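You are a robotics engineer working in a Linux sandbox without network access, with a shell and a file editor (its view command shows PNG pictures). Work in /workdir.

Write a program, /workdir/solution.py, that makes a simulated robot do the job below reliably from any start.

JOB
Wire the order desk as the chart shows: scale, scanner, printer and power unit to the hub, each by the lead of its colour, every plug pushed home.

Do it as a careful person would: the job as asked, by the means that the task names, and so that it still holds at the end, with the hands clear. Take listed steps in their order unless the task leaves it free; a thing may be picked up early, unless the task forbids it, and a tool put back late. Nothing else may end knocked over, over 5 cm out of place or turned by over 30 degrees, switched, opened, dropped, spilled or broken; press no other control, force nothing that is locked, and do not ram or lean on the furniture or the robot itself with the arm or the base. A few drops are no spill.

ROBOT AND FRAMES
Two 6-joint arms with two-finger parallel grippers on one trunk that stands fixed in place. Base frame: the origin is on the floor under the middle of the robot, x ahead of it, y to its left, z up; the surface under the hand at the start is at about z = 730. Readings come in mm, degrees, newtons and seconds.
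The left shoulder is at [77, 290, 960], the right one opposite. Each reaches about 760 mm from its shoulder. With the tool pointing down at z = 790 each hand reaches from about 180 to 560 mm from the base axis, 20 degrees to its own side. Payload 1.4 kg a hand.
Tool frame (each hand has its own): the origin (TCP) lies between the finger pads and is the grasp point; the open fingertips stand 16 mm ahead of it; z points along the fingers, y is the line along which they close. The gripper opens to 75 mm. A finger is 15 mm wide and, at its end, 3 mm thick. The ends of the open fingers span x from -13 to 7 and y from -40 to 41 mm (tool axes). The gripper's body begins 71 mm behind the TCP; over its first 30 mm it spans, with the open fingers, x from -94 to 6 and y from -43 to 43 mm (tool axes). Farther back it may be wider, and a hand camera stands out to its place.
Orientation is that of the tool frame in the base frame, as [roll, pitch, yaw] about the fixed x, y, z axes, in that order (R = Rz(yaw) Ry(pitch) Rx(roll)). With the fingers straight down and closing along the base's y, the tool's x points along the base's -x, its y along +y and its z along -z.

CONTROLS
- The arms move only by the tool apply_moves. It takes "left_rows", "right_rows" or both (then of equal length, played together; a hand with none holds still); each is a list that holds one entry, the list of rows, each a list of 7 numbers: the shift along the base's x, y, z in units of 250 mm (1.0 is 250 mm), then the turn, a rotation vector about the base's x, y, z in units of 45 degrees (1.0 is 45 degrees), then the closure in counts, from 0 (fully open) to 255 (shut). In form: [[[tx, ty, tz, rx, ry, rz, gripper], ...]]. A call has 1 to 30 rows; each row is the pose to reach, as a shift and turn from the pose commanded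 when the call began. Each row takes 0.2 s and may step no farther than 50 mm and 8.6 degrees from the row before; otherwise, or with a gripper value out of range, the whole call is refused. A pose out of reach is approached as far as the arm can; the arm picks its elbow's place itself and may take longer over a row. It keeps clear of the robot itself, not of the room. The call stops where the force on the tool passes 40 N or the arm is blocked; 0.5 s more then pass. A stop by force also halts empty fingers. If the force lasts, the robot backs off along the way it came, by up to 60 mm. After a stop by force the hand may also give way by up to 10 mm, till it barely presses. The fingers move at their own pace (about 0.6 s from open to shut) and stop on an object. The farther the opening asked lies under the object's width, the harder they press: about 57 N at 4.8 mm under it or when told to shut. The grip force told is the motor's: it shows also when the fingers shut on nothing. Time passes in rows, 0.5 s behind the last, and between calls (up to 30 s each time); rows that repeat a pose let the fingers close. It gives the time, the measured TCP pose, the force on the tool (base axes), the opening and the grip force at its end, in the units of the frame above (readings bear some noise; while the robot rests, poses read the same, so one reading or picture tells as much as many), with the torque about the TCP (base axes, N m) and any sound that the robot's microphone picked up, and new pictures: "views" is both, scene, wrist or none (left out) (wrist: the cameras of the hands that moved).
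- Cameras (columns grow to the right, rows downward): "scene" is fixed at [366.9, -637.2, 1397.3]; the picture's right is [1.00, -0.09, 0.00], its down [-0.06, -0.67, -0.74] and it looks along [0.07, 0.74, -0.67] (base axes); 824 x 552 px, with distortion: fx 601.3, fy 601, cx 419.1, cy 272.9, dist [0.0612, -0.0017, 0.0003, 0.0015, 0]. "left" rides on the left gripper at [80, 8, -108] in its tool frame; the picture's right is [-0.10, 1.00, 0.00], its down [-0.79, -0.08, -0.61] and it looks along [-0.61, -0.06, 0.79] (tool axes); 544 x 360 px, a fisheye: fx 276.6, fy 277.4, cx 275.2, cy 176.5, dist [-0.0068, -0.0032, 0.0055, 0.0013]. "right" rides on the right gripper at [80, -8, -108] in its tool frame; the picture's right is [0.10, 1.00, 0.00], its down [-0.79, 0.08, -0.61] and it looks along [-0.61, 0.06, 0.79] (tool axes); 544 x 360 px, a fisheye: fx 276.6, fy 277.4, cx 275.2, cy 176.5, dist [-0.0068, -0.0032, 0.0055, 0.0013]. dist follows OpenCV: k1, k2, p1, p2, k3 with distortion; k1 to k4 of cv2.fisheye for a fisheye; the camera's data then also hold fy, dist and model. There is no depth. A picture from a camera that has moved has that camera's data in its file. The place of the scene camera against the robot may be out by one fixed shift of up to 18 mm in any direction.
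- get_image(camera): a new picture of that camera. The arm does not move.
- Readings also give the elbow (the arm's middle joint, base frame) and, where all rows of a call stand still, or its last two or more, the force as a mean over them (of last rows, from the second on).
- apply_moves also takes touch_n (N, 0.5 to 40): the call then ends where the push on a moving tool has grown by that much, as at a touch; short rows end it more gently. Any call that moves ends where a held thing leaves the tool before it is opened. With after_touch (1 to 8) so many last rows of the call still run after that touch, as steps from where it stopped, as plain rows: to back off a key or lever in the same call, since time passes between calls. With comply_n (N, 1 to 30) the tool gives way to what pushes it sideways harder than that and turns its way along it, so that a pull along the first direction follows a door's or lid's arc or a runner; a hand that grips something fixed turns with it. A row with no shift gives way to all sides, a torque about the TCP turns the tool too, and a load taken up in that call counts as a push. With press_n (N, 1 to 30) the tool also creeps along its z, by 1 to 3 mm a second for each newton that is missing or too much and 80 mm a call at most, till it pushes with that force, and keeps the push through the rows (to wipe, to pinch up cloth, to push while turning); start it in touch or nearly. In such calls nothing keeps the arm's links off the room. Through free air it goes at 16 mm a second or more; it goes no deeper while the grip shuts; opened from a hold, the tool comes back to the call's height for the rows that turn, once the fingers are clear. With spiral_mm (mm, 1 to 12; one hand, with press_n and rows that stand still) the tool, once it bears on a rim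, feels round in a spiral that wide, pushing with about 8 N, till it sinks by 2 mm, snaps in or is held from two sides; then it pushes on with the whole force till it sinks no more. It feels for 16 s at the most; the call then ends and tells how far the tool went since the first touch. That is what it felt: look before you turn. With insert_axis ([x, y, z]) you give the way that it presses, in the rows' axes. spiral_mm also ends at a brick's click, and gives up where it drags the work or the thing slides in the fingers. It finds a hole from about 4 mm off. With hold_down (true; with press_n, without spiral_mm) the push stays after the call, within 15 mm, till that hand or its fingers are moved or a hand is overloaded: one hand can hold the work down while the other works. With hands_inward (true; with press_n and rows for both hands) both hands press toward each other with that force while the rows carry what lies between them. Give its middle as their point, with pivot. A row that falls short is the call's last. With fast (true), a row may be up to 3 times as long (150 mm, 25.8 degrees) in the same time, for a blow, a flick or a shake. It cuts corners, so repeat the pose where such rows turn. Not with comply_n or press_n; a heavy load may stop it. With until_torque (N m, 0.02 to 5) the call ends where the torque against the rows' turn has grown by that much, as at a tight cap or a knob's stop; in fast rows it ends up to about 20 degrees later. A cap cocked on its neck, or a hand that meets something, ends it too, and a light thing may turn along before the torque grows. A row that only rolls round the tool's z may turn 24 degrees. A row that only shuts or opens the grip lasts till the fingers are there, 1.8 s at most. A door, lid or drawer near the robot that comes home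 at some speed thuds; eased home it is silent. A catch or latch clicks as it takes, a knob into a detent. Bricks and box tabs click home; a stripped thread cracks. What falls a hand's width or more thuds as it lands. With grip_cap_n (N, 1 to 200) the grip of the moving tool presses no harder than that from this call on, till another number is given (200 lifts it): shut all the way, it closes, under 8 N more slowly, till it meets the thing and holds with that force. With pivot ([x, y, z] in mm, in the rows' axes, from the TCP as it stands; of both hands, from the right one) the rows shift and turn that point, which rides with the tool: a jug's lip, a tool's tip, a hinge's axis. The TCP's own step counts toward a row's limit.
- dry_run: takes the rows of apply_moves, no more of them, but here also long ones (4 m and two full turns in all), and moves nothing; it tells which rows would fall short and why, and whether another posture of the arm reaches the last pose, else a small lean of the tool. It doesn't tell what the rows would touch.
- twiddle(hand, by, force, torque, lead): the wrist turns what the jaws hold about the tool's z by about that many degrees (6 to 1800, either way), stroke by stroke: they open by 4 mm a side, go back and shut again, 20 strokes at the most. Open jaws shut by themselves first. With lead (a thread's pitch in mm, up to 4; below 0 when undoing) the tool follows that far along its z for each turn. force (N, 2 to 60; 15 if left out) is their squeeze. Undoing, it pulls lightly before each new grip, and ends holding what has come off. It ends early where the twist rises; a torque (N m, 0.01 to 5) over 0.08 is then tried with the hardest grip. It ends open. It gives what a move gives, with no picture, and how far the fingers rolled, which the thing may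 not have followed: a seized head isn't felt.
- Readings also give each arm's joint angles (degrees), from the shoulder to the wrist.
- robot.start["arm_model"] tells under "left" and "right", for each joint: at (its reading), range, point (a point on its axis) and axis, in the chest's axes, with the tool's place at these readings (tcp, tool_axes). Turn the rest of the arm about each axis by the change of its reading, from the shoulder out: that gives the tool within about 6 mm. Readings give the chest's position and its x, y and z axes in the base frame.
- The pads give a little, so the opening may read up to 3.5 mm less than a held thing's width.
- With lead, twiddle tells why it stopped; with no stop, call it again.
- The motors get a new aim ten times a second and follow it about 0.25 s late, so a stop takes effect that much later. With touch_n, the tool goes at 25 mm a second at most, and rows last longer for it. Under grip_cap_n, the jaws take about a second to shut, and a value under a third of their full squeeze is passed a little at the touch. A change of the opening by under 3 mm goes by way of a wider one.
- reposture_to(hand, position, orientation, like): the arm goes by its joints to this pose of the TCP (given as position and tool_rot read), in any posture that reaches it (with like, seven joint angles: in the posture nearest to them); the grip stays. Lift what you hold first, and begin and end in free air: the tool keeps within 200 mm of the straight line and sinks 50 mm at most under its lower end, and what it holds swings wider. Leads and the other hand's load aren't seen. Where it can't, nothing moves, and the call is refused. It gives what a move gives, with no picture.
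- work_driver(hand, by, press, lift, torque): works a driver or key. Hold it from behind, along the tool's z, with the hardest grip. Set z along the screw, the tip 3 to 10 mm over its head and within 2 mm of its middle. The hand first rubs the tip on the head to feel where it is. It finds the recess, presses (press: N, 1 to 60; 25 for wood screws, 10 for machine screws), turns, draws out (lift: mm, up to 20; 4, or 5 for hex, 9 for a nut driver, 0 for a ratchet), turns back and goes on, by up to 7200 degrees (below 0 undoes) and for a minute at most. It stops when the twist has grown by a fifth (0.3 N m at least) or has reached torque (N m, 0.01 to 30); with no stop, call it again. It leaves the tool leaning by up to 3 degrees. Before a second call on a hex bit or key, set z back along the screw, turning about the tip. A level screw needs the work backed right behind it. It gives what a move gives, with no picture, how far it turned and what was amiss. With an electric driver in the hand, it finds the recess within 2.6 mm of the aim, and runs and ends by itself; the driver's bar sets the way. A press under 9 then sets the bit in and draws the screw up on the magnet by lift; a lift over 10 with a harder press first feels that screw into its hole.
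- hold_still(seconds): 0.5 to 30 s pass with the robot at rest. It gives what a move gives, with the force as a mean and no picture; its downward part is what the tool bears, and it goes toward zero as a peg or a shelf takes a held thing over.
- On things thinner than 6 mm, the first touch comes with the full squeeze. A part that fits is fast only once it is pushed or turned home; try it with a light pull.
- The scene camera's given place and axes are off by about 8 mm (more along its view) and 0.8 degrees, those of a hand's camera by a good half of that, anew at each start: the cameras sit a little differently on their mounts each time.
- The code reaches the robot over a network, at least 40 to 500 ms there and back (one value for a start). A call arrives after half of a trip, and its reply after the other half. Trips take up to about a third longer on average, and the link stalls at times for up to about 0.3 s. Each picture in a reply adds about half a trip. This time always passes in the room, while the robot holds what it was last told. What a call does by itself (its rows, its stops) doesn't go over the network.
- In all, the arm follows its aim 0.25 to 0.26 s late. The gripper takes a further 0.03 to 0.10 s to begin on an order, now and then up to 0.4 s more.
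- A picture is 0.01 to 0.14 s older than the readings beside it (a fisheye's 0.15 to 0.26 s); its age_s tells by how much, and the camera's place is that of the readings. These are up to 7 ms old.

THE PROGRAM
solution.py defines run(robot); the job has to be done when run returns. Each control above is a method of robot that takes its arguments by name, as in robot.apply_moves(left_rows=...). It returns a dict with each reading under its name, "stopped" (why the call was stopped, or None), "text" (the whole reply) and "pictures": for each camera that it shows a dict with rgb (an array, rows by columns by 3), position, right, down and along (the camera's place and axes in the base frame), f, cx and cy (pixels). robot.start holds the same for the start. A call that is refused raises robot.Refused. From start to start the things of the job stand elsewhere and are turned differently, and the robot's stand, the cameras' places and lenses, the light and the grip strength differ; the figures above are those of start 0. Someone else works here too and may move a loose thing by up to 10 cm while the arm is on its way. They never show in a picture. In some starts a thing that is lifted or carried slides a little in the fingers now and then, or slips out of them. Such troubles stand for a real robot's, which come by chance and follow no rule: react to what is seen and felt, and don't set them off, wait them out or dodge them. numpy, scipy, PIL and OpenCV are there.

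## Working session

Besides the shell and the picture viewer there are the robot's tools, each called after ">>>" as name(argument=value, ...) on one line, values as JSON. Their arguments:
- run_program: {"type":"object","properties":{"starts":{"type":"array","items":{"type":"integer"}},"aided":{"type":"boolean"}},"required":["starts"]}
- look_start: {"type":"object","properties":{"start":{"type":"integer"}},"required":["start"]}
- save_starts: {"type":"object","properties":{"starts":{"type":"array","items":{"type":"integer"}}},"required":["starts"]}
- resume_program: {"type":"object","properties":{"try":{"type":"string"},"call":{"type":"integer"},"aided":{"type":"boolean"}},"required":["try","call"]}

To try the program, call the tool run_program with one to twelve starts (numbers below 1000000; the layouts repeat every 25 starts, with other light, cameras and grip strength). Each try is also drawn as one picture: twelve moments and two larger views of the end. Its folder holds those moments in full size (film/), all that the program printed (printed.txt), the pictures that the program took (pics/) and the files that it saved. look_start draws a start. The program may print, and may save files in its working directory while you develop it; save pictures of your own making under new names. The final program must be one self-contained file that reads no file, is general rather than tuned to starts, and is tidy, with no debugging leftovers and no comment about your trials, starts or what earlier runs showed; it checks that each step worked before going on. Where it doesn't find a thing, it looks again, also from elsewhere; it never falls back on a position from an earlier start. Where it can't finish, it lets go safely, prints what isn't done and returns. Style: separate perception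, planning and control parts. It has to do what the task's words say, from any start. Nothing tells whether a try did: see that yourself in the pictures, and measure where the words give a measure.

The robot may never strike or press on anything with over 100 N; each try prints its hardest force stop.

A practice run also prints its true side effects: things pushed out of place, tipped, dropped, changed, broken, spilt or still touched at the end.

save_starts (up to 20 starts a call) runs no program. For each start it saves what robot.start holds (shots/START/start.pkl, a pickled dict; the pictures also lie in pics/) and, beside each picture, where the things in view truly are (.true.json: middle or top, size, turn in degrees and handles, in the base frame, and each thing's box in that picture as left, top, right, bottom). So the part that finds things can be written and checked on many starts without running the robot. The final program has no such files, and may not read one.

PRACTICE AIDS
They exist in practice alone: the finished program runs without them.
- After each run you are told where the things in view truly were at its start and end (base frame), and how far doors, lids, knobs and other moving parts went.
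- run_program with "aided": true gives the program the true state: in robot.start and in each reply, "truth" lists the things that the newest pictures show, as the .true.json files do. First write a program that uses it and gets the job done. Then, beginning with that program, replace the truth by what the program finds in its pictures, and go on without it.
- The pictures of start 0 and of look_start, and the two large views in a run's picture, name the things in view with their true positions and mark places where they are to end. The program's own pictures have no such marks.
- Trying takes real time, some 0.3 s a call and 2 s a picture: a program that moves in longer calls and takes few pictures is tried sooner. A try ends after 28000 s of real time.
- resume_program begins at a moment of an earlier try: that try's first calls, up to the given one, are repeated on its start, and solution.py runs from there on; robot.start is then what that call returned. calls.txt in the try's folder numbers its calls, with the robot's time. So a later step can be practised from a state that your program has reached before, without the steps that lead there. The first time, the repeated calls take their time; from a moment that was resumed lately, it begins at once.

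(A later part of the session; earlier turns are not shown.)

```bash
cd /workdir && cat src/f_desk.py src/h_find.py
```

```text
# ======================================================================================
# Perception: the map of the desk
# ======================================================================================

def tints(view):
    """For each colour of lead, a picture of how strongly a pixel shows it (about 0 to 1)."""
    if not hasattr(view, "tints"):
        rays = view.lens.rays[::6, ::6] @ view.camera.R.T
        reach = (DESK_Z - view.camera.p[2]) / np.minimum(rays[..., 2], -1e-3)
        ground = view.camera.p + rays * reach[..., None]
        on_desk = ((ground[..., 0] > 230) & (ground[..., 0] < 480) & (np.abs(ground[..., 1]) < 380)
                   & ~view.hidden[::6, ::6])
        coarse = view.rgb[::6, ::6]
        grey = np.median(coarse[on_desk if on_desk.sum() > 100 else view.lens.usable[::6, ::6]], axis=0)
        r, g, b = np.moveaxis(view.rgb / grey, -1, 0)
        floor = np.maximum(np.maximum(r, g), b) + 0.15
        view.balanced = view.rgb / grey
        view.tints = {"red": (r - np.maximum(g, b) - np.abs(g - b)) / floor,
                      "yellow": (np.minimum(r, g) - b - 0.5 * np.abs(r - g)) / floor,
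                      "blue": (b - r - 0.5 * np.maximum(g - b, 0)) / floor,
                      "white": np.minimum(np.minimum(r, g), b) - 1.0}
    return view.tints


def strip_blobs(view, colour):
    """Pixels of the flat blobs of a colour that may be a socket's strip."""
    mask = ((tints(view)[colour] > 0.25) & ~view.hidden).astype(np.uint8)
    _, _, stats, centres = cv2.connectedComponentsWithStats(mask)
    return [centre for (_, _, w, h, area), centre in zip(stats[1:], centres[1:])
            if 20 < area < 1500 and 9 < w < 90 and w > 1.2 * h and area > 0.3 * w * h]


def guess_front(view, front):
    """Likely places of a front, best first, from the strips of its colours and the print round them."""
    seen = view.dark if front.pale else view.bright
    seen = cv2.GaussianBlur(seen, (0, 0), 0.7)
    ink = np.minimum(seen - cv2.blur(cv2.erode(seen, np.ones((15, 15))), (15, 15)), 50) * ~view.hidden
    grain, slack = 1.25, 3
    wanted = cv2.resize(front.ink, None, fx=PRINT_GRAIN / grain, fy=PRINT_GRAIN / grain, interpolation=cv2.INTER_AREA)
    wanted = cv2.GaussianBlur(wanted, (0, 0), 0.8)
    lefts = front.left - grain * (np.arange(-slack, wanted.shape[1] + slack) + 0.5)
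    ups = PRINT_TOP - grain * (np.arange(-slack, wanted.shape[0] + slack) + 0.5)
    spots = on_front(np.stack(np.meshgrid(lefts, ups), -1))
    guesses = []
    for colour, left in front.sockets.items():
        for pixel in strip_blobs(view, colour) if colour != "white" else ():
            best = (0.0, None)
            for lift in (np.arange(-4, 5, 2) if view.located else np.arange(-24, 25, 3)):
                strip = view.on_level(pixel, DESK_Z + STRIP_HEIGHT + lift)
                if not (350 < strip[0] < 720 and abs(strip[1]) < 520):
                    continue
                for yaw in (np.arange(-36, 37, 4) if front.pale else np.arange(-9, 10, 3)):
                    R = heading(yaw)
                    pose = Pose(R, strip - R @ [0, left, STRIP_HEIGHT])
                    likeness = cv2.matchTemplate(sample(ink, view.pixel(pose.out(spots))), wanted, cv2.TM_CCOEFF_NORMED)
                    if likeness.max() > best[0]:
                        best = (likeness.max(), np.array([pose.p[0], pose.p[1], yaw]))
            if best[0] > 0.4:
                guesses.append(best)
    return [place for _, place in sorted(guesses, key=lambda guess: -guess[0])]


class Desk:
    """The fronts' places (x, y, yaw) with their joint covariance, refined by every picture."""

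    def __init__(self):
        self.names = []
        self.places = np.zeros((0, 3))
        self.covariance = np.zeros((0, 0))
        self.seated = set()

    def copy(self):
        other = Desk()
        other.seated = self.seated
        other.names, other.places, other.covariance = list(self.names), self.places.copy(), self.covariance.copy()
        return other

    def pose(self, name):
        return front_pose(self.places[self.names.index(name)])

    def knows(self, port):
        return FRONTS[port.device].body in self.names

    def socket(self, port):
        """Frame of a socket's mouth, x pointing into it; also the pose of a plug that is home in it."""
        front = FRONTS[port.device]
        return self.pose(front.body) @ Pose(None, [-RIM, front.sockets[port.colour], SOCKET_HEIGHT])

    def distances(self, points):
        """How far each of some points is from the devices; below zero within one."""
        least = np.inf
        for name in self.names:
            local = self.pose(name).into(points)
            for low, high in BOXES[name]:
                beyond = np.maximum(low - local, local - high)
                least = np.minimum(least, np.linalg.norm(np.maximum(beyond, 0), axis=1) + np.minimum(beyond.max(1), 0))
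        return least

    def clearance(self, points):
        return np.min(self.distances(points))

    def mask_seated(self, view):
        canvas = np.zeros(view.hidden.shape, np.uint8)
        for port in filter(self.knows, self.seated):
            draw_plug(canvas, view, port.shape, self.socket(port))
        view.covered = view.hidden | (canvas > 0)

    def boxes(self):
        """The corners of each box of the known devices."""
        return [self.pose(name).out(box(*corners)) for name in self.names for corners in BOXES[name]]

    def add(self, name, place):
        self.names.append(name)
        self.places = np.vstack([self.places, place])
        self.covariance = np.pad(self.covariance, (0, 3))
        self.covariance[-3:, -3:] = np.diag([15.0, 15.0, 5.0]) ** 2

    def forget(self, name):
        index = self.names.index(name)
        keep = np.arange(len(self.covariance)) // 3 != index
        self.covariance = self.covariance[np.ix_(keep, keep)]
        self.places = np.delete(self.places, index, 0)
        del self.names[index]

    def loosen(self, name, shift, swing):
        """Allows for a device having slid a little. The bank is screwed down."""
        if name != "bank":
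            index = 3 * self.names.index(name) + np.arange(3)
            self.covariance[index, index] += np.array([shift, shift, swing]) ** 2

    def locate(self, view, doubt):
        """Moves view.camera to where the print says it was; `doubt` is its (degrees, mm) beforehand."""
        if not self.names:
            return False
        guess, pivot = view.camera, view.tool.p
        size = 6 + self.places.size
        information = np.zeros((size, size))
        information[:6, :6] = np.diag(1 / np.repeat(doubt, 3) ** 2)
        information[6:, 6:] = np.linalg.inv(self.covariance + np.diag(np.tile([0.05, 0.05, 0.02], len(self.names)) ** 2))
        mean = np.r_[np.zeros(6), self.places.ravel()]
        x, covariance, matches = mean, None, {}

        def misses(x, name):
            spots, pixels, weights = matches[name]
            index = 6 + 3 * self.names.index(FRONTS[name].body)
            points = guess.nudged(x[:6], pivot).into(front_pose(x[index:index + 3]).out(on_front(spots)))
            return np.einsum("nij,nj->ni", weights, view.lens.pixel(points) - pixels)

        for reach in (26 if doubt[0] > 1.0 else 12, 8, 3, 2):
            view.camera = guess.nudged(x[:6], pivot)
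            self.mask_seated(view)
            places = dict(zip(self.names, x[6:].reshape(-1, 3)))
            matches = {name: match_front(view, front, front_pose(places[front.body]), reach)
                       for name, front in FRONTS.items() if front.body in places}
            matches = {name: match for name, match in matches.items() if match is not None}
            if sum(len(match[0]) for match in matches.values()) < 5:
                view.camera = guess
                return False
            for scale in ((30.0, 8.0, 3.0) if reach > 6 else (2.0,)):
                x, covariance = least_squares(lambda x: np.vstack([misses(x, name) for name in matches]),
                                              x, information, mean, 3, scale)
        good = {name: int((np.linalg.norm(misses(x, name), axis=1) < 3).sum()) for name in matches}
        if sum(good.values()) < 7:
            view.camera = guess
            return False
        view.camera, view.spread, view.located = guess.nudged(x[:6], pivot), covariance[:6, :6], True
        view.good = good
        self.places, self.covariance = x[6:].reshape(-1, 3), covariance[6:, 6:]
        return True

    def discover(self, view, doubt):
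        """Adds the fronts that a picture shows and the map lacks, or has at a place that they have left."""
        for name, front in BODIES.items():
            if name in self.names and (name == "bank" or not view.located or view.good.get(name, 0) >= 4):
                continue
            for place in guess_front(view, front)[:2]:
                trial, before = self.copy(), dict(vars(view))
                if name in trial.names:
                    trial.forget(name)
                trial.add(name, place)
                if trial.locate(view, (1.1, 3.0) if view.located else doubt) \
                        and view.good.get(front.name, 0) >= min(0.65 * len(front.patches), 10 if front.pale else 16):
                    vars(self).update(vars(trial))
                    break
                vars(view).update(before)


@dataclass(eq=False)
class Plug:
    """A plug as seen: `score` tells how well (0 to 1), `grain` how finely (mm to the pixel).

    One whose place is only foreseen has a `doubt` (mm).
    """
    colour: str
    shape: Shape
    pose: Pose
    score: float = 1.0
    grain: float = 0.0
    doubt: float = 0.0

    @property
    def middle(self):
        return self.pose.out([-self.shape.length / 2, 0, 0])

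    @property
    def tip(self):
        return self.pose.out([self.shape.tip, 0, 0])

    @property
    def boot(self):
        """Where the bare lead begins."""
        return self.pose.out([-self.shape.length - Shape.BOOT, 0, 0])

    @property
    def raised(self):
        return is_raised(self.pose)


def is_raised(pose):
    """Whether a plug with this pose is in a socket rather than on the desk."""
    return pose.p[2] > DESK_Z + SOCKET_HEIGHT - 10


def seated_plug(desk, port):
    return Plug(port.colour, port.shape, desk.socket(port))


def lying(shape, middle, yaw):
    """Pose of a plug that lies on the desk with the middle of its body over a point."""
    R = heading(yaw)
    return Pose(R, np.array([middle[0], middle[1], DESK_Z + shape.height / 2 + 0.4]) + R[:, 0] * shape.length / 2)


def draw_boxes(canvas, view, boxes):
    """Fills what convex things (given by their corners) hide of a picture."""
    for corners in boxes:
        inner = np.linspace(0, 1, 5)[:, None, None, None]
        points = view.camera.into((corners[:, None] * inner + corners[None] * (1 - inner)).reshape(-1, 3))
        points = points[points[:, 2] > 0.25 * np.linalg.norm(points, axis=1)]
        if len(points) > 3:
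            fill_hull(canvas, view.lens.pixel(points))


def covers(view, desk):
    """For each colour, how much of each pixel its lead covers; and which pixels show the bare desk or leads."""
    blocked = view.hidden.astype(np.uint8)
    draw_boxes(blocked, view, desk.boxes())
    rays = view.lens.rays @ view.camera.R.T
    ground = view.camera.p + rays * ((DESK_Z - view.camera.p[2]) / np.minimum(rays[..., 2], -1e-3))[..., None]
    local = desk.pose("bank").into(ground)
    clear = (blocked == 0) & (local[..., 0] > -300) & (local[..., 0] < 90) & (np.abs(local[..., 1] - 30) < 480)
    found, coloured = {}, np.zeros_like(clear)
    for colour in ("red", "yellow", "blue"):
        tinted = (cv2.GaussianBlur(tints(view)[colour], (0, 0), 0.8) > 0.17) & clear
        strength = contrast(view, colour)
        full = cv2.dilate(cv2.GaussianBlur(strength, (0, 0), 1.0), np.ones((9, 9)))
        found[colour] = np.clip((strength / np.maximum(full, 0.25) - 0.2) / 0.45, 0, 1) * tinted
        coloured |= tinted
    pale = cv2.GaussianBlur(contrast(view, "white"), (0, 0), 0.6)
    bare = clear & ~ndimage.binary_dilation(coloured, iterations=3) & (pale > 0.5)
    for _ in range(3):
        plain = cv2.GaussianBlur(pale * bare, (0, 0), 12) / (cv2.GaussianBlur(bare.astype(np.float32), (0, 0), 12) + 1e-4)
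        strength = pale / np.maximum(plain, 0.5) - 1
        bare &= ~ndimage.binary_dilation(strength > 0.15, iterations=2)
    full = cv2.dilate(strength * clear, np.ones((9, 9)))
    found["white"] = np.clip((strength / np.maximum(full, 0.4) - 0.2) / 0.4, 0, 1) * (clear & ~coloured)
    for port in filter(desk.knows, desk.seated):
        mask = np.zeros_like(blocked)
        fill_hull(mask, view.pixel(desk.socket(port).out(port.shape.body * [1.1, 1.3, 1.3])))
        found[port.colour][mask > 0] = 0
    return {colour: cover.astype(np.float32) for colour, cover in found.items()}, clear


def from_above(view, image, low, size, grain=1.0, z=DESK_Z + 5.0):
    """A picture laid out on a level: rows run along x, columns along y, from the corner `low`."""
    x, y = np.meshgrid(*(low[k] + grain * np.arange(size[k]) for k in (0, 1)), indexing="ij")
    return sample(image, view.pixel(np.stack([x, y, np.full_like(x, z)], -1)))


def plug_stencil(shape, yaw, ray, half=36):
    """Weights that score a lying plug's look from above along a ray: its parts count for, their surround against."""
    pose = lying(shape, (0, 0), yaw)
    parts = []
    for points in (shape.body, np.vstack([shape.boot, shape.tail]), shape.tail * [-1, 1, 1] - [shape.length, 0, 0]):
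        points = pose.out(points)
        flat = points[:, :2] + ray[:2] * ((DESK_Z + 5.0 - points[:, 2]) / ray[2])[:, None]
        canvas = np.zeros((2 * half + 1,) * 2, np.uint8)
        fill_hull(canvas, flat[:, ::-1] + half)
        parts.append(canvas)
    body, tail, nose = parts
    disc = cv2.getStructuringElement(cv2.MORPH_ELLIPSE, (9, 9))
    surround = cv2.dilate(body, disc) & ~body & ~cv2.dilate(tail, disc[2:7, 2:7]) & 1
    tail = tail & ~body & 1
    return sum(weight * part.astype(np.float32) / max(int(part.sum()), 1)
               for weight, part in ((0.8, body), (0.2, tail), (-0.8, surround), (-0.2, nose)))


def trails(view, cover, shape, pose):
    """How plainly a lead leaves a plug at its rear and not at its tip: 1 if so, -1 if the other way round."""
    angles, radii = np.meshgrid(np.radians(np.arange(-44, 45, 2)), (33, 37, 41, 45))
    fan = np.stack([radii * np.cos(angles), radii * np.sin(angles), np.full(radii.shape, 2.0 - shape.height / 2)], -1)
    rear, tip = (sample(cover, view.pixel(pose.out(fan * [way, 1, 1] - [shape.length / 2, 0, 0]))).max(1).mean() for way in (-1, 1))
    return rear - tip


def find_plugs(view, cover, colour, shapes):
    """The lying plugs of one colour in a picture. For each place, every shape that may lie there."""
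    low = view.camera.p[:2] - 400
    top = from_above(view, cover, low, (800, 800))
    thick = cv2.GaussianBlur(top, (0, 0), 4.0)
    peaks = np.argwhere((thick == cv2.dilate(thick, np.ones((25, 25)))) & (thick > 0.5))
    top = np.pad(top, 48)
    plugs, tried = [], []
    for row, column in peaks[np.argsort(-thick[tuple(peaks.T)])]:
        spot = np.array([low[0] + row, low[1] + column, DESK_Z + 5.0])
        ray = spot - view.camera.p
        grain = ray @ ray / -ray[2] / view.lens.f[0]
        if grain > 2.3 or len(tried) > 7 or any(np.linalg.norm(other - spot) < 10 for other in tried):
            continue
        tried.append(spot)
        window = top[row:row + 97, column:column + 97]
        for shape in shapes:
            def match(yaw):
                scores = cv2.matchTemplate(window, plug_stencil(shape, yaw, ray), cv2.TM_CCORR)
                return scores.max(), yaw, np.unravel_index(np.argmax(scores), scores.shape)

            coarse = sorted(map(match, range(-180, 180, 15)), reverse=True)
            other_way = next(entry for entry in coarse if abs(wrap(entry[1] - coarse[0][1])) > 120)
            fits = []
            for _, yaw, _ in (coarse[0], other_way):
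                score, yaw, at = max(map(match, range(yaw - 9, yaw + 10, 3)))
                if score > 0.4:
                    pose = lying(shape, spot[:2] + at - 12, yaw)
                    pose, share = fit_plug(view, colour, shape, pose, (3, 1.5, 6, 5, 4, 0.3), (6, 4, 2) if grain < 1.5 else (4, 2))
                    score = 0.5 * (score + share) + 0.1 * (trails(view, cover, shape, pose) - 1)
                    fits.append(Plug(colour, shape, pose, score - 0.06 * (pose.R[0, 0] < -0.3), grain))
            plugs += sorted(fits, key=lambda plug: plug.score)[-1:]
    return [plug for plug in plugs if plug.score > 0.55]


def refound(view, plug, doubt):
    """A lying plug as a new picture shows it, within about `doubt` mm of where it was; or None."""
    pose, share = fit_plug(view, plug.colour, plug.shape, plug.pose, (2, 1, 2 * doubt, doubt, doubt, 0.3), (2 + 2 * doubt, 3, 2))
    return replace(plug, pose=pose, score=share) if share > 0.65 else None


def filled(view, desk, port):
    """Whether a picture shows a plug in a port's socket; None where it cannot tell."""
    socket = desk.socket(port)
    eye = socket.into(view.camera.p)
    if not view.located or view.good.get(port.device, 0) < 2 or np.linalg.norm(eye) > 340 or abs(eye[1]) > -0.9 * eye[0]:
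        return None
    reach = min(14.0, -11 * eye[0] / max(eye[2], 1.0))
    body = [(x, y, port.shape.height / 2 - 1) for x in np.linspace(-reach, -3, 5) for y in (-2.5, 0, 2.5)]
    pixels = view.pixel(socket.out(body + [(0, y, z) for y in (-14, 14) for z in (2, 5)]))
    if not view.lens.holds(pixels, 3).all() or sample(ndimage.binary_dilation(view.hidden, iterations=3) * 1.0, pixels[None]).any():
        return None
    values = sample(contrast(view, port.colour), pixels[None])[0]
    excess = np.median(values[:len(body)]) - np.median(values[len(body):])
    return True if excess > 0.3 else False if excess < 0.2 else None


def find_seated(view, desk, port):
    """The plug in a port's socket, which may stand out of it, or None."""
    fits = [fit_plug(view, port.colour, port.shape, desk.socket(port) @ Pose(None, [-out, 0, 0]), (0.5, 1, 1, 3, 0.7, 0.7), (3, 2))
            for out in (0, 4, 8)]
    pose, share = max(fits, key=lambda fit: fit[1])
    return Plug(port.colour, port.shape, pose, share) if share > 0.45 else None


class Sighting:
    """What one picture shows of the leads that lie on the desk."""

    def __init__(self, view, desk, colours=tuple(WIRING)):
        self.view = view
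        self.covers, self.clear = covers(view, desk)
        self.plugs = []
        for colour in colours:
            shapes = {port.shape for port in PORTS if port.colour == colour and port not in desk.seated}
            self.plugs += find_plugs(view, self.covers[colour], colour, shapes) if shapes else []
        self.miss_maps = {colour: self._miss_map(colour) for colour in colours}

    def _miss_map(self, colour):
        own = self.covers[colour]
        far = cv2.distanceTransform((own < 0.5).astype(np.uint8), cv2.DIST_L2, 3)
        miss = 0.5 * np.clip(1 - cv2.GaussianBlur(own, (0, 0), 1.5) / 0.8, 0, 1) + 0.5 * np.minimum(far / 10, 1)
        others = cv2.dilate(sum(cover for other, cover in self.covers.items() if other != colour), np.ones((3, 3)))
        seen = cv2.erode((self.clear & self.view.lens.usable).astype(np.float32), np.ones((5, 5)))
        return np.dstack([np.where(others > 0.5, np.minimum(miss, 0.45), miss), seen])

    def misses(self, colour, points):
        """How little a lead of this colour shows at some points (0 to 1), and how well this picture tells."""
        miss, seen = sample(self.miss_maps[colour], self.view.pixel(points)[None])[0].T
        return miss, seen * np.clip((330 - np.linalg.norm((points - self.view.camera.p)[:, :2], axis=1)) / 120, 0, 1)


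def seen_again(view, desk, plug):
    """A lying plug as a closer picture shows it; None if it has gone, or turns out to be of another kind."""
    found = [other for other in Sighting(view, desk, [plug.colour]).plugs
             if np.linalg.norm(other.middle - plug.middle) < 30 and (other.score > 0.75 or other.pose.R[:, 0] @ plug.pose.R[:, 0] > 0.8)]
    tracked = refound(view, plug, 3.0)
    if tracked is not None:
        found.append(replace(tracked, score=0.85 * tracked.score))
    best = max(found, key=lambda other: other.score + 0.08 * (other.shape is plug.shape), default=None)
    return best if best is not None and best.shape is plug.shape else None


def loose_plugs(sightings, ports):
    """The plugs for these ports, as {port: plug}. Of two like plugs the left one is for the left port."""
    chosen = {}
    for colour in WIRING:
        wanted = [port for port in ports if port.colour == colour]
        seen = [plug for sighting in sightings for plug in sighting.plugs if plug.colour == colour]
        options = [[None] + [plug for plug in seen if plug.shape is port.shape] for port in wanted]
        best, pick = 0.0, ()
        for plugs in itertools.product(*options):
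            found = [plug for plug in plugs if plug is not None]
            if len(found) == 2 and np.linalg.norm(found[0].middle - found[1].middle) < 18:
                continue
            merit = sum(plug.score - 0.08 * plug.grain - 0.4 for plug in found)
            if merit > best:
                best, pick = merit, plugs
        if len(pick) == 2 and wanted[0].shape is wanted[1].shape and None not in pick:
            pick = sorted(pick, key=lambda plug: -plug.middle[1])
        chosen.update({port: plug for port, plug in zip(wanted, pick) if plug is not None})
    return chosen


def lead_at(sightings, points, plug):
    """How much of a lead, other than this plug, lies at each of some points (0 to 1; 0.2 where unseen)."""
    amount = np.full(len(points), 0.2)
    for sighting in sorted(sightings, key=lambda sighting: -np.linalg.norm(sighting.view.camera.p - points[0])):
        view = sighting.view
        pixels = view.pixel(points)[None]
        own = np.zeros(view.hidden.shape, np.uint8)
        draw_plug(own, view, plug.shape, plug.pose)
        own = cv2.dilate(own, np.ones((5, 5), np.uint8))
        cover = sum(cover * (1 - own if colour == plug.colour else 1) for colour, cover in sighting.covers.items())
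        seen = sample(sighting.clear.astype(np.float32), pixels)[0] > 0.9
        amount[seen] = np.minimum(sample(cover, pixels)[0], 1)[seen]
    return amount
```

```bash
cd /workdir && cat src/k_hand.py shim.py build.py mom.py cal_lead.py off.py ed.py
```

```text
# ======================================================================================
# Control: one arm
# ======================================================================================

FALLS_SHORT = "the arm falls short"


def counts_for(gap):
    return float(np.clip(255.0 * (1 - gap / 75.0), 0, 255))


class Setback(Exception):
    """A step did not work out; the job goes on with a fresh look."""


class Hand:
    """One arm with its gripper and camera. Its methods take and give true poses, not read ones."""

    def __init__(self, robot, side, sounds):
        self.robot, self.side, self.sounds = robot, side, sounds
        self.sign = 1 if side == "left" else -1
        self.linkage = Linkage(robot.start, side)
        picture = robot.start["pictures"][side]
        self.lens = Lens(picture)
        self._take_readings(robot.start)
        self.aim = self.goal = self.read
        self.free_moves = 0
        self.counts = 0.0
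        self.error = np.zeros(6)
        self.fixed_at = None
        self.nominal_mount = self.mount = self.read.inv @ read_camera(picture)
        self.mount_steps = []
        self.load = self.taken = None

    def _call(self, control, **arguments):
        reply = getattr(self.robot, control)(**arguments)
        for line in reply.get("text", "").splitlines():
            if line.startswith("heard:"):
                self.sounds.update(snap=line.count("snap"), pop=line.count("pop"))
        return reply

    def _take_readings(self, reply):
        self.read = read_tool(reply, self.side)
        self.angles = self.linkage.solve(self.read, np.array(reply[self.side + "_joint angles"])[Linkage.JOINTS])
        self.gap = reply[self.side + "_finger_gap"]

    @property
    def tool(self):
        return self.read.nudged(self.error)

    @property
    def target(self):
        """Where the tool was last told to be."""
        return self.goal.nudged(self.error)

    @property
    def holds(self):
        return self.load is not None and -3.0 < self.gap - self.load.shape.width < 1.5

    def as_read(self, pose):
        return pose.nudged(-self.error)

    def _rows(self, aims):
        rows = [[*map(float, step[3:] / 250), *map(float, step[:3] / 45), self.counts] for step in map(self.aim.step_to, aims)]
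        return {self.side + "_rows": [rows]}

    def _play(self, aims):
        """Sends aims as rows, with rows between those that lie far apart. Returns why the arm stopped."""
        aims = [pose for start, end in zip([self.aim] + aims, aims) for pose in between(start, end, 48, 8.3)]
        for first in range(0, len(aims), 30):
            part = aims[first:first + 30]
            reply = self._call("apply_moves", **self._rows(part))
            self._take_readings(reply)
            self.aim = part[-1]
            stopped = reply["stopped"] or (FALLS_SHORT if "out of reach" in reply["text"] else None)
            if stopped:
                self.aim, self.goal, self.free_moves = self.read, self.read, 0
            if stopped or "leant on" in reply["text"]:
                return stopped or "the arm touches something"
        return None

    def follow(self, poses, forces=None, point=None):
        """Goes through poses, one a row, leading each joint by its dead band and by what the forces need."""
        angles, aims = self.angles, []
        lead = np.zeros(6)
        for index, pose in enumerate(poses):
            self.goal = self.as_read(pose)
            before, angles = angles, self.linkage.solve(self.goal, angles)
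            lead = np.clip(lead + (angles - before) * 6, -1, 1)
            aim = angles + lead * Linkage.DEAD_BAND
            if forces is not None:
                aim = aim + self.linkage.wind_up(angles, forces[index], self.linkage.pose(angles).out(point))
            aims.append(self.goal @ self.linkage.pose(angles).inv @ self.linkage.pose(aim))
        return self._play(aims)

    def move(self, *waypoints, pace=40.0, rest=0, free=True):
        """Goes along straight lines; `pace` is in mm a row. A free move also teaches where the aim truly is."""
        poses = [self.target]
        for waypoint in waypoints:
            if waypoint is waypoints[-1] or np.abs(poses[-1].step_to(waypoint)).max() > 1:
                poses += between(poses[-1], waypoint, pace, 7.0)
        stopped = self.follow(poses[1:] + poses[-1:] * rest)
        miss = self.goal.step_to(self.read)
        far = np.linalg.norm(miss[3:]) > 10
        if free and not stopped and (not far or self.goal.p[2] > DESK_Z + 35):
            self.free_moves = 1 if far else self.free_moves + 1
            self.aim = self.aim.nudged(miss * max(0.8 / self.free_moves, 0.2))
        return stopped

    def shift(self, by, **options):
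        return self.move(self.target.shifted(by), **options)

    def grip(self, gap):
        self.counts = counts_for(gap)
        self._play([self.aim])

    def picture(self):
        view = View(self.lens, self._call("get_image", camera=self.side)["pictures"][self.side], self.tool, self.gap)
        if self.gap > 45:
            mount = fit_mount(view, self.nominal_mount) if len(self.mount_steps) < 7 else None
            if mount is not None:
                self.mount_steps.append(self.nominal_mount.step_to(mount))
                self.mount = self.nominal_mount.nudged(np.median(self.mount_steps, axis=0))
        view.camera = self.tool @ self.mount
        hidden = hidden_by_hand(self.lens, self.mount, self.gap).astype(np.uint8)
        if self.load is not None:
            draw_plug(hidden, view, self.load.shape, self.tool @ self.load.pose)
        view.hidden = view.covered = hidden > 0
        return view

    def look(self, desk):
        """A picture, placed by the fronts in it; that also renews the arm's error."""
        view = self.picture()
        near = self.fixed_at is not None and np.abs(self.fixed_at.step_to(self.read) / [1, 1, 1, 8, 8, 8]).max() < 12
        doubt = (0.7, 2.0) if near else (2.5, 3.0)
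        desk.locate(view, doubt)
        desk.discover(view, doubt)
        if view.located:
            self.error = self.read.step_to(view.camera @ self.mount.inv)
            self.fixed_at = self.read
        note_look(self, view, desk)
        return view


# ---- dev shim
import pickle, os, time
np.set_printoptions(precision=2, suppress=True, linewidth=220)
_F = None
_S = dict(n=0, t=0, truth=[], looks=[], t0=time.time())
RESUME = None
def note(*a):
    global _F
    if _F is None: _F = open('log.txt', 'w')
    print(*a, file=_F, flush=True)
class Spy:
    def __init__(s, r):
        s.r = r; s.start = r.start; s.Refused = r.Refused
        if RESUME:
            for p in RESUME['start']['pictures'].values(): p['rgb'] = np.zeros((360, 544, 3), np.uint8)
            s.start = {**RESUME['start'], **r.start, 'pictures': RESUME['start']['pictures']}
        pickle.dump({**s.start, 'pictures': {k: {a: b for a, b in p.items() if a != 'rgb'} for k, p in s.start['pictures'].items()}}, open('start.pkl', 'wb'))
    def __getattr__(s, k):
        def f(**kw):
            o = getattr(s.r, k)(**kw); _S['n'] += 1
            if 'time_s' in o: _S['t'] = o['time_s']
            if o.get('truth'): _S['truth'] = o['truth']
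            if k == 'apply_moves':
                h = 'left' if 'left_rows' in kw else 'right'
                ex = [l for l in o['text'].split('\n') if not l.startswith(('left_', 'right_', 'chest', 'time', 'stops so')) and 'joints allow' not in l]
                note('    #%d t=%.0f' % (_S['n'], o['time_s']), h[0], len(kw[h + '_rows'][0]), o[h + '_position'], 'F', o[h + '_contact_force'], 'gap', o[h + '_finger_gap'], ex or '')
            elif k == 'dry_run' and 'short' in o['text']: note('    #%d' % _S['n'], o['text'][:200])
            return o
        return f
def ang(P): return 'yaw %.1f pitch %.1f roll %.1f' % (yaw_of(P.R[:, 0]), pitch_of(P.R[:, 0]), pitch_of(P.R[:, 1]))
def _p(P): return (P.R, P.p)
def note_look(hand, view, desk):
    note('   look #%d' % _S['n'], hand.side[0], view.located and view.good, hand.error)
    _S['looks'].append(dict(n=_S['n'], side=hand.side, camera=_p(view.camera), mount=_p(hand.mount), read=_p(hand.read), gap=hand.gap, located=view.located,
        names=list(desk.names), places=desk.places.copy(), cov=desk.covariance.copy(), seated=[PORTS.index(p) for p in desk.seated], truth=_S['truth'],
        load=hand.load and (hand.load.colour, hand.load.shape.name, _p(hand.load.pose))))
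    pickle.dump(_S['looks'], open('looks.pkl', 'wb'))
def _d(Q): return '%s %s' % (Q.p.round(1), turn_vector(Q.R).round(1))
def _nm(q): return '%s/%s' % (q.colour[0], q.device[:3])
def _tilt(g): return 90 + pitch_of(g.R[:, 2]) if g.R[0, 2] > 0 else -90 - pitch_of(g.R[:, 2])
def note_taken(hand, grip, squared, share):
    note('  taken gap %.1f share %.2f' % (hand.gap, share), 'vs plan', _d(grip @ hand.taken), 'vs guess', _d(squared.inv @ hand.taken))
def note_load(hand, taken, pose, share, slid, slid_share, moved):
    note('  load gap %.1f' % hand.gap, 'tight %.2f' % share, _d(taken.inv @ pose), 'moved %.1f' % moved, 'loose %.2f' % slid_share, _d(taken.inv @ slid))
_C = {}
def note_costs(kind, port, grip, clash, clutter): _C[kind, port, round(_tilt(grip))] = (round(clash, 1), round(float(clutter), 1))
def note_options(steps):
    best = {}
    for s in sorted(steps, key=lambda s: s.cost): best.setdefault((s.kind, s.port), s)
    note(' options', ' '.join('%s:%s:%s%.0f=%.1f' % (s.kind[0], _nm(s.port), s.side[0], _tilt(s.grip), s.cost) for s in list(best.values())[:10]))
def note_step(job, step):
    note('STEP #%d t=%.0f real=%.0f' % (_S['n'], _S['t'], time.time() - _S['t0']), step.kind, _nm(step.port), step.side, 'tilt %.0f' % _tilt(step.grip), 'SKEW %d' % step.skew if step.skew else '', 'cost %.1f' % step.cost,
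         step.plug.middle.round(0), 'yaw %.0f' % yaw_of(step.plug.pose.R[:, 0]), 'SPOT %s' % step.spot.p.round(0) if step.spot is not None else '', 'cc', _C.get((step.kind, step.port, round(_tilt(step.grip)))))
def note_plugs(job):
    plugs = job.plugs
    note('PLUGS', ' '.join('%s(%d,%d|%d|%.2f)' % (_nm(q), *p.middle[:2], yaw_of(p.pose.R[:, 0]), p.score) for q, p in plugs.items()), 'missing', [_nm(q) for q in job.open_ports if q not in plugs])
    note(' map', job.desk.names, job.desk.places.round(1).tolist())
def note_contrary(job, port, seen):
    if job.contrary[port]: note('CONTRARY #%d' % _S['n'], _nm(port), seen)
def _seat(desk, view, port):
    P = find_seated(view, desk, port)
    return '%s %s' % (_nm(port), P and '%s %.2f' % (desk.socket(port).into(P.pose.p).round(1), P.score))
def note_seat(worker, hand, port): note('SEAT', _seat(worker.desk, hand.look(worker.desk), port))
def note_all_seats(job):
    for s in job.sightings.values(): note('SEATS', ' | '.join(_seat(job.desk, s.view, p) for p in PORTS if job.desk.knows(p) and filled(s.view, job.desk, p) is not None))
    note('END t=%.0f real=%.0f' % (_S['t'], time.time() - _S['t0']), dict(job.worker.sounds), [_nm(p) for p in job.open_ports])
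def _state(o):
    return {k: (('Pose', v.R, v.p) if isinstance(v, Pose) else v) for k, v in vars(o).items() if k not in ('robot', 'lens', 'linkage', 'load', 'sounds')}
def checkpoint(job):
    d = job.desk
    pickle.dump(dict(hands={s: _state(h) for s, h in job.worker.hands.items()}, desk=(d.names, d.places, d.covariance, [PORTS.index(p) for p in d.seated]), n=_S['n'],
        sounds=dict(job.worker.sounds), shoves=job.shoves), open('ck_%d.pkl' % _S['n'], 'wb'))
    note('CHECKPOINT', _S['n'])
    if _S['t'] > 1000: note('END cut'); raise SystemExit
def resumed(job, robot):
    if RESUME:
        c = RESUME; _S['n'] = c['n']
        for s, h in job.worker.hands.items():
            for k, v in c['hands'][s].items(): setattr(h, k, Pose(v[1], v[2]) if isinstance(v, tuple) and v[0] == 'Pose' else v)
        d = job.desk; d.names, d.places, d.covariance = c['desk'][:3]; d.seated.update(PORTS[i] for i in c['desk'][3])
        job.worker.sounds.update(c['sounds']); job.shoves = c['shoves']
        job.find_bank = lambda: True
    return job
_run = run
def run(robot):
    import traceback, sys, io
    out, sys.stdout = sys.stdout, io.StringIO()
    try: _run(robot)
    except SystemExit: print('CUT')
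    except Exception: note('END CRASH', traceback.format_exc()); print('CRASH')
    text, sys.stdout = sys.stdout.getvalue().splitlines(), out
    print(len([l for l in text if l.startswith('Setback')]), 'setbacks;', ' '.join(l for l in text if not l.startswith('Setback'))[:120])
import glob,sys,re
src=''.join(open(f).read() for f in sorted(glob.glob('/workdir/src/*.py')))
if sys.argv[1]=='dev':
    shim=open('/workdir/shim.py').read()
    if len(sys.argv)>2:
        import pickle,os
        d=os.path.dirname(sys.argv[2]);c=pickle.load(open(sys.argv[2],'rb'))
        f=d+'/start.pkl' if os.path.exists(d+'/start.pkl') else 'shots/%s/start.pkl'%d.split('start')[-1]
        c['start']=pickle.load(open(f,'rb'))
        for p in c['start']['pictures'].values(): p.pop('rgb',None)
        shim=shim.replace('RESUME = None','RESUME = pickle.loads(%r)'%pickle.dumps(c))
    src+=shim
else:
    src=''.join(l for l in src.splitlines(True) if not re.match(r'\s*(note\w*\(|checkpoint\(|robot = Spy|job = resumed)',l))
compile(src,'solution.py','exec')
open('/workdir/solution.py','w').write(src);print(len(src.splitlines()),'lines')
"""planning moments of a run"""
exec(open('/workdir/rv.py').read())
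import re
def nm(q): return '%s/%s'%(q.colour[0],q.device[:3])
def note_options(s): pass
def note_costs(*a): pass
def moments(name,only=None):
    r=Run(name);text=open(r.d+'/log.txt').read().splitlines();keep={};cache={};out=[]
    instep=False
    for i,l in enumerate(text):
        if l.startswith('CHECKPOINT'):
            if instep and ys:
                ys.append(lasty);keep={k:n for k,n in keep.items() if not min(ys)-260<r.by[n]['read'][1][1]<max(ys)+260}
            instep=False
        m=re.match(r'\s+#\d+ t=\d+ \w \d+ \[([-\d.]+), ([-\d.]+)',l)
        if m: lasty=float(m[2])
        m=re.match(r'\s+look #(\d+)',l)
        if m and not instep:
            n=int(m[1]);L=r.by[n]
            if L['gap']>70 and 'bank' in L['names']: keep[L['side'],round(L['read'][1][1]/25)]=n;last=n
        if l.startswith('STEP'):
            instep=True;m=re.match(r'STEP #(\d+).*?\[ *([-\d]+)\. +([-\d]+)\.',l)
            ys=[float(m[3])] if m else [300.]
            if not m: continue
            if only is not None and int(m[1]) not in only: continue
            D=r.view(max(k for k in r.by if k<=int(m[1]))).desk
            for n in keep.values():
                if n not in cache: v=r.view(n);cache[n]=Sighting(v,v.desk)
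            S=[cache[n] for n in keep.values()]
            yield dict(n=int(m[1]),desk=D,sightings=S,plugs=loose_plugs(S,[p for p in PORTS if p not in D.seated]),line=l,run=r,truth=r.by[last]['truth'])
BGR={'red':(0,0,255),'yellow':(0,220,255),'blue':(255,120,0),'white':(255,255,255)}
exec(open('/workdir/mom.py').read())
R=pickle.load(open('/workdir/moments.pkl','rb'))
def state(m):
    D=Desk();D.names,D.places=list(m['desk'][0]),m['desk'][1];D.seated={PORTS[i] for i in m['desk'][2]};leads={}
    for c,l in m['leads'].items():
        L=Lead([Plug(c,q.shape,Pose(a,b),s) for q,(a,b,s) in zip(ENDS[c],l['ends'])],l['curve']);L.dips=l['dips'];L.miss=l['miss'];leads[c]=L
    return D,leads
NM={nm(p):p for p in PORTS}
def transitions():
  T=[]
  for run in R:
    for a,b in zip(run,run[1:]):
        w=a['line'].split();kind,p=w[4],NM[w[5]]
        (DA,A),(DB,B)=state(a),state(b);c=p.colour
        if c not in A or c not in B or not DA.knows(p) or min(q.score for L in(A[c],B[c]) for q in L.ends.values())==0: continue
        if kind=='plug' and p in DB.seated: T.append(('second' if MATE[p] in DA.seated else 'first',a['run'][-2:],a['n'],p,A[c],B[c],DA.socket(p)))
        if kind in('move','unplug') and p not in DB.seated:
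            s=np.array(re.search(r'SPOT \[(.*?)\]',a['line'])[1].split(),float);g=Pose(DA.socket(p).R,s)
            if np.linalg.norm(B[c].ends[p].pose.p-s)<30: T.append(('move',a['run'][-2:],a['n'],p,A[c],B[c],g))
  return T
"""offline layouts from truth"""
exec(open('/workdir/rv.py').read())
def things(s):
    T={}
    for f in glob.glob(f'/workdir/shots/{s}/pics/*.true.json'):
        for t in json.load(open(f))['things']: T[(t['name'],tuple(t['centre']))]=t
    return list(T.values())
def layout(s):
    T=things(s);D=Desk();P={}
    for t in T:
        if t['name']=='postal scale': P['scale']=np.r_[Pose(heading(t['yaw']+90),t['centre']).out([-95,-62,0])[:2],t['yaw']+90]
        if t['name']=='slip printer': P['printer']=np.r_[Pose(heading(t['yaw']+90),t['centre']).out([-75,67,0])[:2],t['yaw']+90]
    if s==0: P['scale']=np.array([587.,261,15])
    ys=[P[k][1]-o for k,o in(('scale',218),('printer',-222)) if k in P];xs=[P[k][0]-10 for k in P]
    known={0:(537,50),1:(437,-50),2:(487,-100),3:(537,100),4:(537,100),6:(487,-100),7:(487,-50),8:(487,50),10:(537,-100),13:(487,-50),14:(487,-50),16:(487,0),17:(487,50),18:(537,-50),19:(487,-50),20:(537,-100),21:(537,50),23:(487,50)}
    b=known.get(s,(37+50*round((np.mean(xs)-37)/50),50*round(np.mean(ys)/50)))
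    D.add('bank',[*b,0])
    P.setdefault('printer',np.array([b[0]+20,b[1]-222,-5.]));P.setdefault('scale',np.array([b[0]+10,b[1]+220,5.]))
    for k,v in P.items(): D.add(k,v)
    plugs={};TP=true_plugs(T)
    for c in WIRING:
        ps=sorted([p for p in TP if p.colour==c],key=lambda p:-p.middle[1])
        for port in [q for q in PORTS if q.colour==c]:
            m=[p for p in ps if p.shape is port.shape]
            if m: plugs[port]=m[0];ps.remove(m[0])
    return D,plugs
st=pickle.load(open('/workdir/shots/0/start.pkl','rb'));LK={s:Linkage(st,s) for s in('left','right')}
def nm(q): return '%s/%s'%(q.colour[0],q.device[:3])
def note_options(s): pass
def note_costs(*a): pass
K='/workdir/src/k_hand.py';I='/workdir/src/i_plan.py';J='/workdir/src/l_job.py';H='/workdir/src/h_find.py';G='/workdir/src/g_plugs.py';F='/workdir/src/f_desk.py';B='/workdir/src/b_things.py'
def sub(f,a,b):
    s=open(f).read(); assert s.count(a)==1,(f,a,s.count(a))
    open(f,'w').write(s.replace(a,b))
def cut(f,a,b,new):
    s=open(f).read(); assert s.count(a)==1,(f,a,s.count(a)); i=s.index(a); j=s.index(b,i) if b else len(s)
    open(f,'w').write(s[:i]+new+s[j:])
```

```bash
cd /workdir && cat /tmp/c5.py; cat rv.py; cat dg.sh sb.sh lg.sh; cat /tmp/t8.py
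```

```text
exec(open('/workdir/cal_lead.py').read())
def taking(shape, pose, grip):
    axis = [(x, 0, shape.height / 2) for x in np.arange(-shape.length, 1, 4)]
    points = pose.out(np.vstack([axis, grip.out(hand_points(shape.width + FINGER_ROOM)), grip.out(hand_points(shape.width))]))
    return points[points[:, 2] < DESK_Z + SOCKET_HEIGHT + 10]
G=dict(PLUGGING_GRIPS+MOVING_GRIPS)
for run in R:
    text=open('/workdir/runs/%s/log.txt'%run[0]['run']).read()
    for a,b in zip(run,run[1:]+[None]):
        w=a['line'].split();kind,p=w[4],NM[w[5]]
        if kind not in('plug','move') or (a['run'][-2:] in('45','48') and a['n']>370): continue
        D,A=state(a)
        if p.colour not in A or not D.knows(p): continue
        L=A[p.colour];plug=L.ends[p];tilt=int(w[8]);pts=taking(p.shape,level(plug),grip_on(p.shape,tilt,G[tilt]))
        g=D.socket(p) if kind=='plug' else Pose(None,np.array(re.search(r'SPOT \[(.*?)\]',a['line'])[1].split(),float))
        cl={o.colour[0]:round(clash(o,pts,0,plug.middle if o is L else None),1) for o in A.values()};sn={o.colour[0]:round(float(snag(L,p,g,o)),1) for o in A.values() if o is not L}
        seg=text[text.index(a['line']):];seg=seg[:seg.find('CHECKPOINT')];sb=re.findall('SETBACK (.*)',seg)
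        mv=''
        if b:
            DB,B=state(b)
            for c in A:
                if c!=p.colour and c in B:
                    d=max([np.linalg.norm(A[c].ends[q].middle-B[c].ends[q].middle) for q in A[c].loose_ports if A[c].ends[q].score and B[c].ends[q].score],default=0)
                    if d>10: mv+=' %s moved %.0f'%(c[0],d)
        if max(cl.values())>1 or max(sn.values())>1 or mv or (sb and not any(k in sb[0] for k in('slid','reach'))):
            print(a['run'][-2:],a['n'],kind,w[5],'clash',{k:v for k,v in cl.items() if v>.5} or '','snag',{k:v for k,v in sn.items() if v>.2} or '',mv,'=>' if sb else '',*[s[4:30] for s in sb])
"""replay helpers: looks of a run"""
import glob,pickle,json
_src=''.join(open(f).read() for f in sorted(glob.glob('/workdir/src/*.py')))
open('/tmp/all_src.py','w').write(_src)
exec(compile(_src,'/tmp/all_src.py','exec'))
np.set_printoptions(precision=2,suppress=True,linewidth=200)
from mont import mont
SH={s.name:s for s in(USB_A,USB_C,JACK,BARREL,NETWORK)}
_L={}
class Run:
    def __init__(s,d):
        s.d=d='/workdir/runs/'+d;s.looks=pickle.load(open(d+'/looks.pkl','rb'))
        fs=[f for f in sorted(glob.glob(d+'/pics/*.png'),key=lambda f:int(f.split('/')[-1].split('_')[0])) if '/000_' not in f and 'scene' not in f]
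        s.files=dict(zip([l['n'] for l in s.looks],fs));s.by={l['n']:l for l in s.looks}
        if len(fs)!=len(s.looks): print('count mismatch',d,len(fs),len(s.looks))
    def view(s,n):
        l=s.by[n];f=s.files[n];p=json.load(open(f[:-4]+'.json'));p=p.get('camera',p);p['rgb']=cv2.imread(f)[:,:,::-1].copy()
        k=(p['f'],p['cx'],p['cy'])
        if k not in _L:_L[k]=Lens(p)
        cam=Pose(*l['camera']);mount=Pose(*l['mount'])
        v=View(_L[k],p,cam@mount.inv,l['gap']);v.camera=cam;v.mount=mount;v.located=l['located'];v.l=l;v.n=n
        h=hidden_by_hand(v.lens,mount,v.gap).astype(np.uint8)
        v.load=l['load'] and Plug(l['load'][0],SH[l['load'][1]],Pose(*l['load'][2]),1,0)
        if v.load: draw_plug(h,v,v.load.shape,v.tool@v.load.pose)
        v.hidden=v.covered=h>0
        D=Desk();D.names=list(l['names']);D.places=l['places'].copy();D.covariance=l['cov'].copy();D.seated={PORTS[i] for i in l['seated']};v.desk=D
        return v
TOT={47:USB_A,44:USB_C,52:JACK,48:BARREL,51:NETWORK}
def true_plugs(T):
    R=[]
    for t in T:
        if t['name'].endswith(' plug') and 'size' in t and int(max(t['size'])) in TOT:
            sh=TOT[int(max(t['size']))];H=heading(t['yaw']+90,90-t.get('tilt',90))
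            R.append(Plug(t['name'][:-5],sh,Pose(H,np.array(t['centre'])+H[:,0]*(max(t['size'])/2-sh.tip)),1,0))
    return R
def crop(v,centre,half=(34,34),k=5,poses=(),gamma=.75,text=''):
    c=np.round(centre).astype(int);a=c-half
    M=np.array([[k,0,-a[0]*k],[0,k,-a[1]*k]],float)
    im=cv2.warpAffine((255*(np.clip(v.rgb,0,255)/255)**gamma).astype(np.uint8),M,(2*half[0]*k,2*half[1]*k),flags=cv2.INTER_CUBIC)[:,:,::-1].copy()
    for (sh,P),col in zip(poses,((0,255,0),(255,0,255),(255,255,0))):
        for px in outline(v,sh,P)[1]: cv2.circle(im,tuple(np.round((px-a)*k).astype(int)),1,col,-1)
    im=im[::-1,::-1].copy();cv2.putText(im,text or str(v.n),(4,14),0,.45,(0,255,255),1);return im
def grid(ims,cols,out='/workdir/v/a.png'):
    ims=list(ims)
    while len(ims)%cols: ims.append(np.zeros_like(ims[0]))
    cv2.imwrite(out,np.vstack([np.hstack(ims[i:i+cols]) for i in range(0,len(ims),cols)]))
def map_offset(r):
    """true frame -> map frame, from lying plugs seen at the hover (xy shift and yaw about the bank), using the last map"""
    A=[];B=[]
    for l in r.looks[::3]:
        if l['load'] or not l['located'] or l['gap']<45: continue
        v=r.view(l['n'])
        for p in true_plugs(l['truth']):
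            if p.middle[2]>740 or not v.lens.holds(v.pixel(p.middle),25) or np.linalg.norm(p.middle-v.camera.p)>300 or p.colour=='white': continue
            P,s=fit_plug(v,p.colour,p.shape,p.pose,(2,1,2,4,4,.3),(6,3,2))
            if s>.9: A.append(p.middle);B.append(P.out([-p.shape.length/2,0,0]))
        if len(A)>30: break
    A=np.array(A);B=np.array(B);a=A.mean(0);b=B.mean(0);X=A-a;Y=B-b
    th=np.degrees(np.arctan2((X[:,0]*Y[:,1]-X[:,1]*Y[:,0]).sum(),(X[:,:2]*Y[:,:2]).sum()));R=heading(th)
    M=Pose(R,(b-R@a)*[1,1,0]);return M,(M.out(A)-B).std(0)
def held_truth(v,M):
    P=[p for p in true_plugs(v.l['truth']) if p.colour==v.load.colour and p.shape is v.load.shape]
    return min((M@p.pose for p in P),key=lambda Q:np.linalg.norm(Q.p-v.tool.p),default=None)
#!/bin/bash
# digest of a run number
for d in /workdir/runs/$1_start*; do echo "== $d"; grep -E "^(STEP|SETBACK|CONTRARY|END)|leant|pop'\]" $d/log.txt | sed -E 's/ real=[0-9]+//; s/cost //; s/\[ *([-0-9]+)\. +([-0-9]+)\. +[0-9]+\.\]/(\1,\2)/g; s/^STEP //' | cut -c1-110; done
#!/bin/bash
# setbacks of a run number, each with its step
for d in /workdir/runs/$1_start*; do awk -v d="${d##*/}" '/^STEP/{s=$0; if ($5=="unplug"||$5=="press") print d, s} /^SETBACK/{print d, s, "=>", $0} /^CONTRARY|END CRASH|END cut/{print d,$0} /^    #.*(force|leant|out of reach|pop|thud|left the)/{print d, $1, substr($0, index($0,"gap"), 150)}' $d/log.txt | sed -E 's/ real=[0-9]+//; s/cost //; s/\[ *([-0-9]+)\. +([-0-9]+)\. +[0-9]+\.\]/(\1,\2)/g; s/STEP //; s/SETBACK //; s/^[0-9]+_start//' | cut -c1-170; done
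#!/bin/bash
# log of one step: lg.sh 022_start26 192
awk -v n="#$2" '/^STEP/{on=($2==n)} /^CHECKPOINT/{on=0} on' /workdir/runs/$1/log.txt | sed -E 's/array\(//g; s/ +/ /g; s/np.float64//g' | cut -c1-${3:-170}
exec(open('/workdir/off.py').read())
import time
def clutter(self,*a): return 0.
Planner.clutter=clutter
def lead_at(s,p,q): return np.zeros(len(p))
for s in range(25):
    D,plugs=layout(s);P=Planner(D,LK);t=time.time();seq=[];tot=0
    for k in range(14):
        if not plugs: break
        st_=P.next_step([],plugs,Counter())
        if st_ is None: seq.append('STUCK');break
        if k==0: c0=st_.cost;t0=time.time()-t
        if st_.kind=='plug':
            m=MATE[st_.port]
            if m in plugs: plugs[m]=replace(plugs[m],pose=dragged(plugs[m],plugs[st_.port],D.socket(st_.port)))
            del plugs[st_.port];D.seated.add(st_.port);seq.append(nm(st_.port))
        else:
            plugs[st_.port]=replace(st_.plug,pose=st_.spot);D.seated.discard(st_.port);seq.append(st_.kind.upper()[:2]+':'+nm(st_.port))
    print(s,'%.1f %.1fs'%(c0,t0),' '.join(seq))
```

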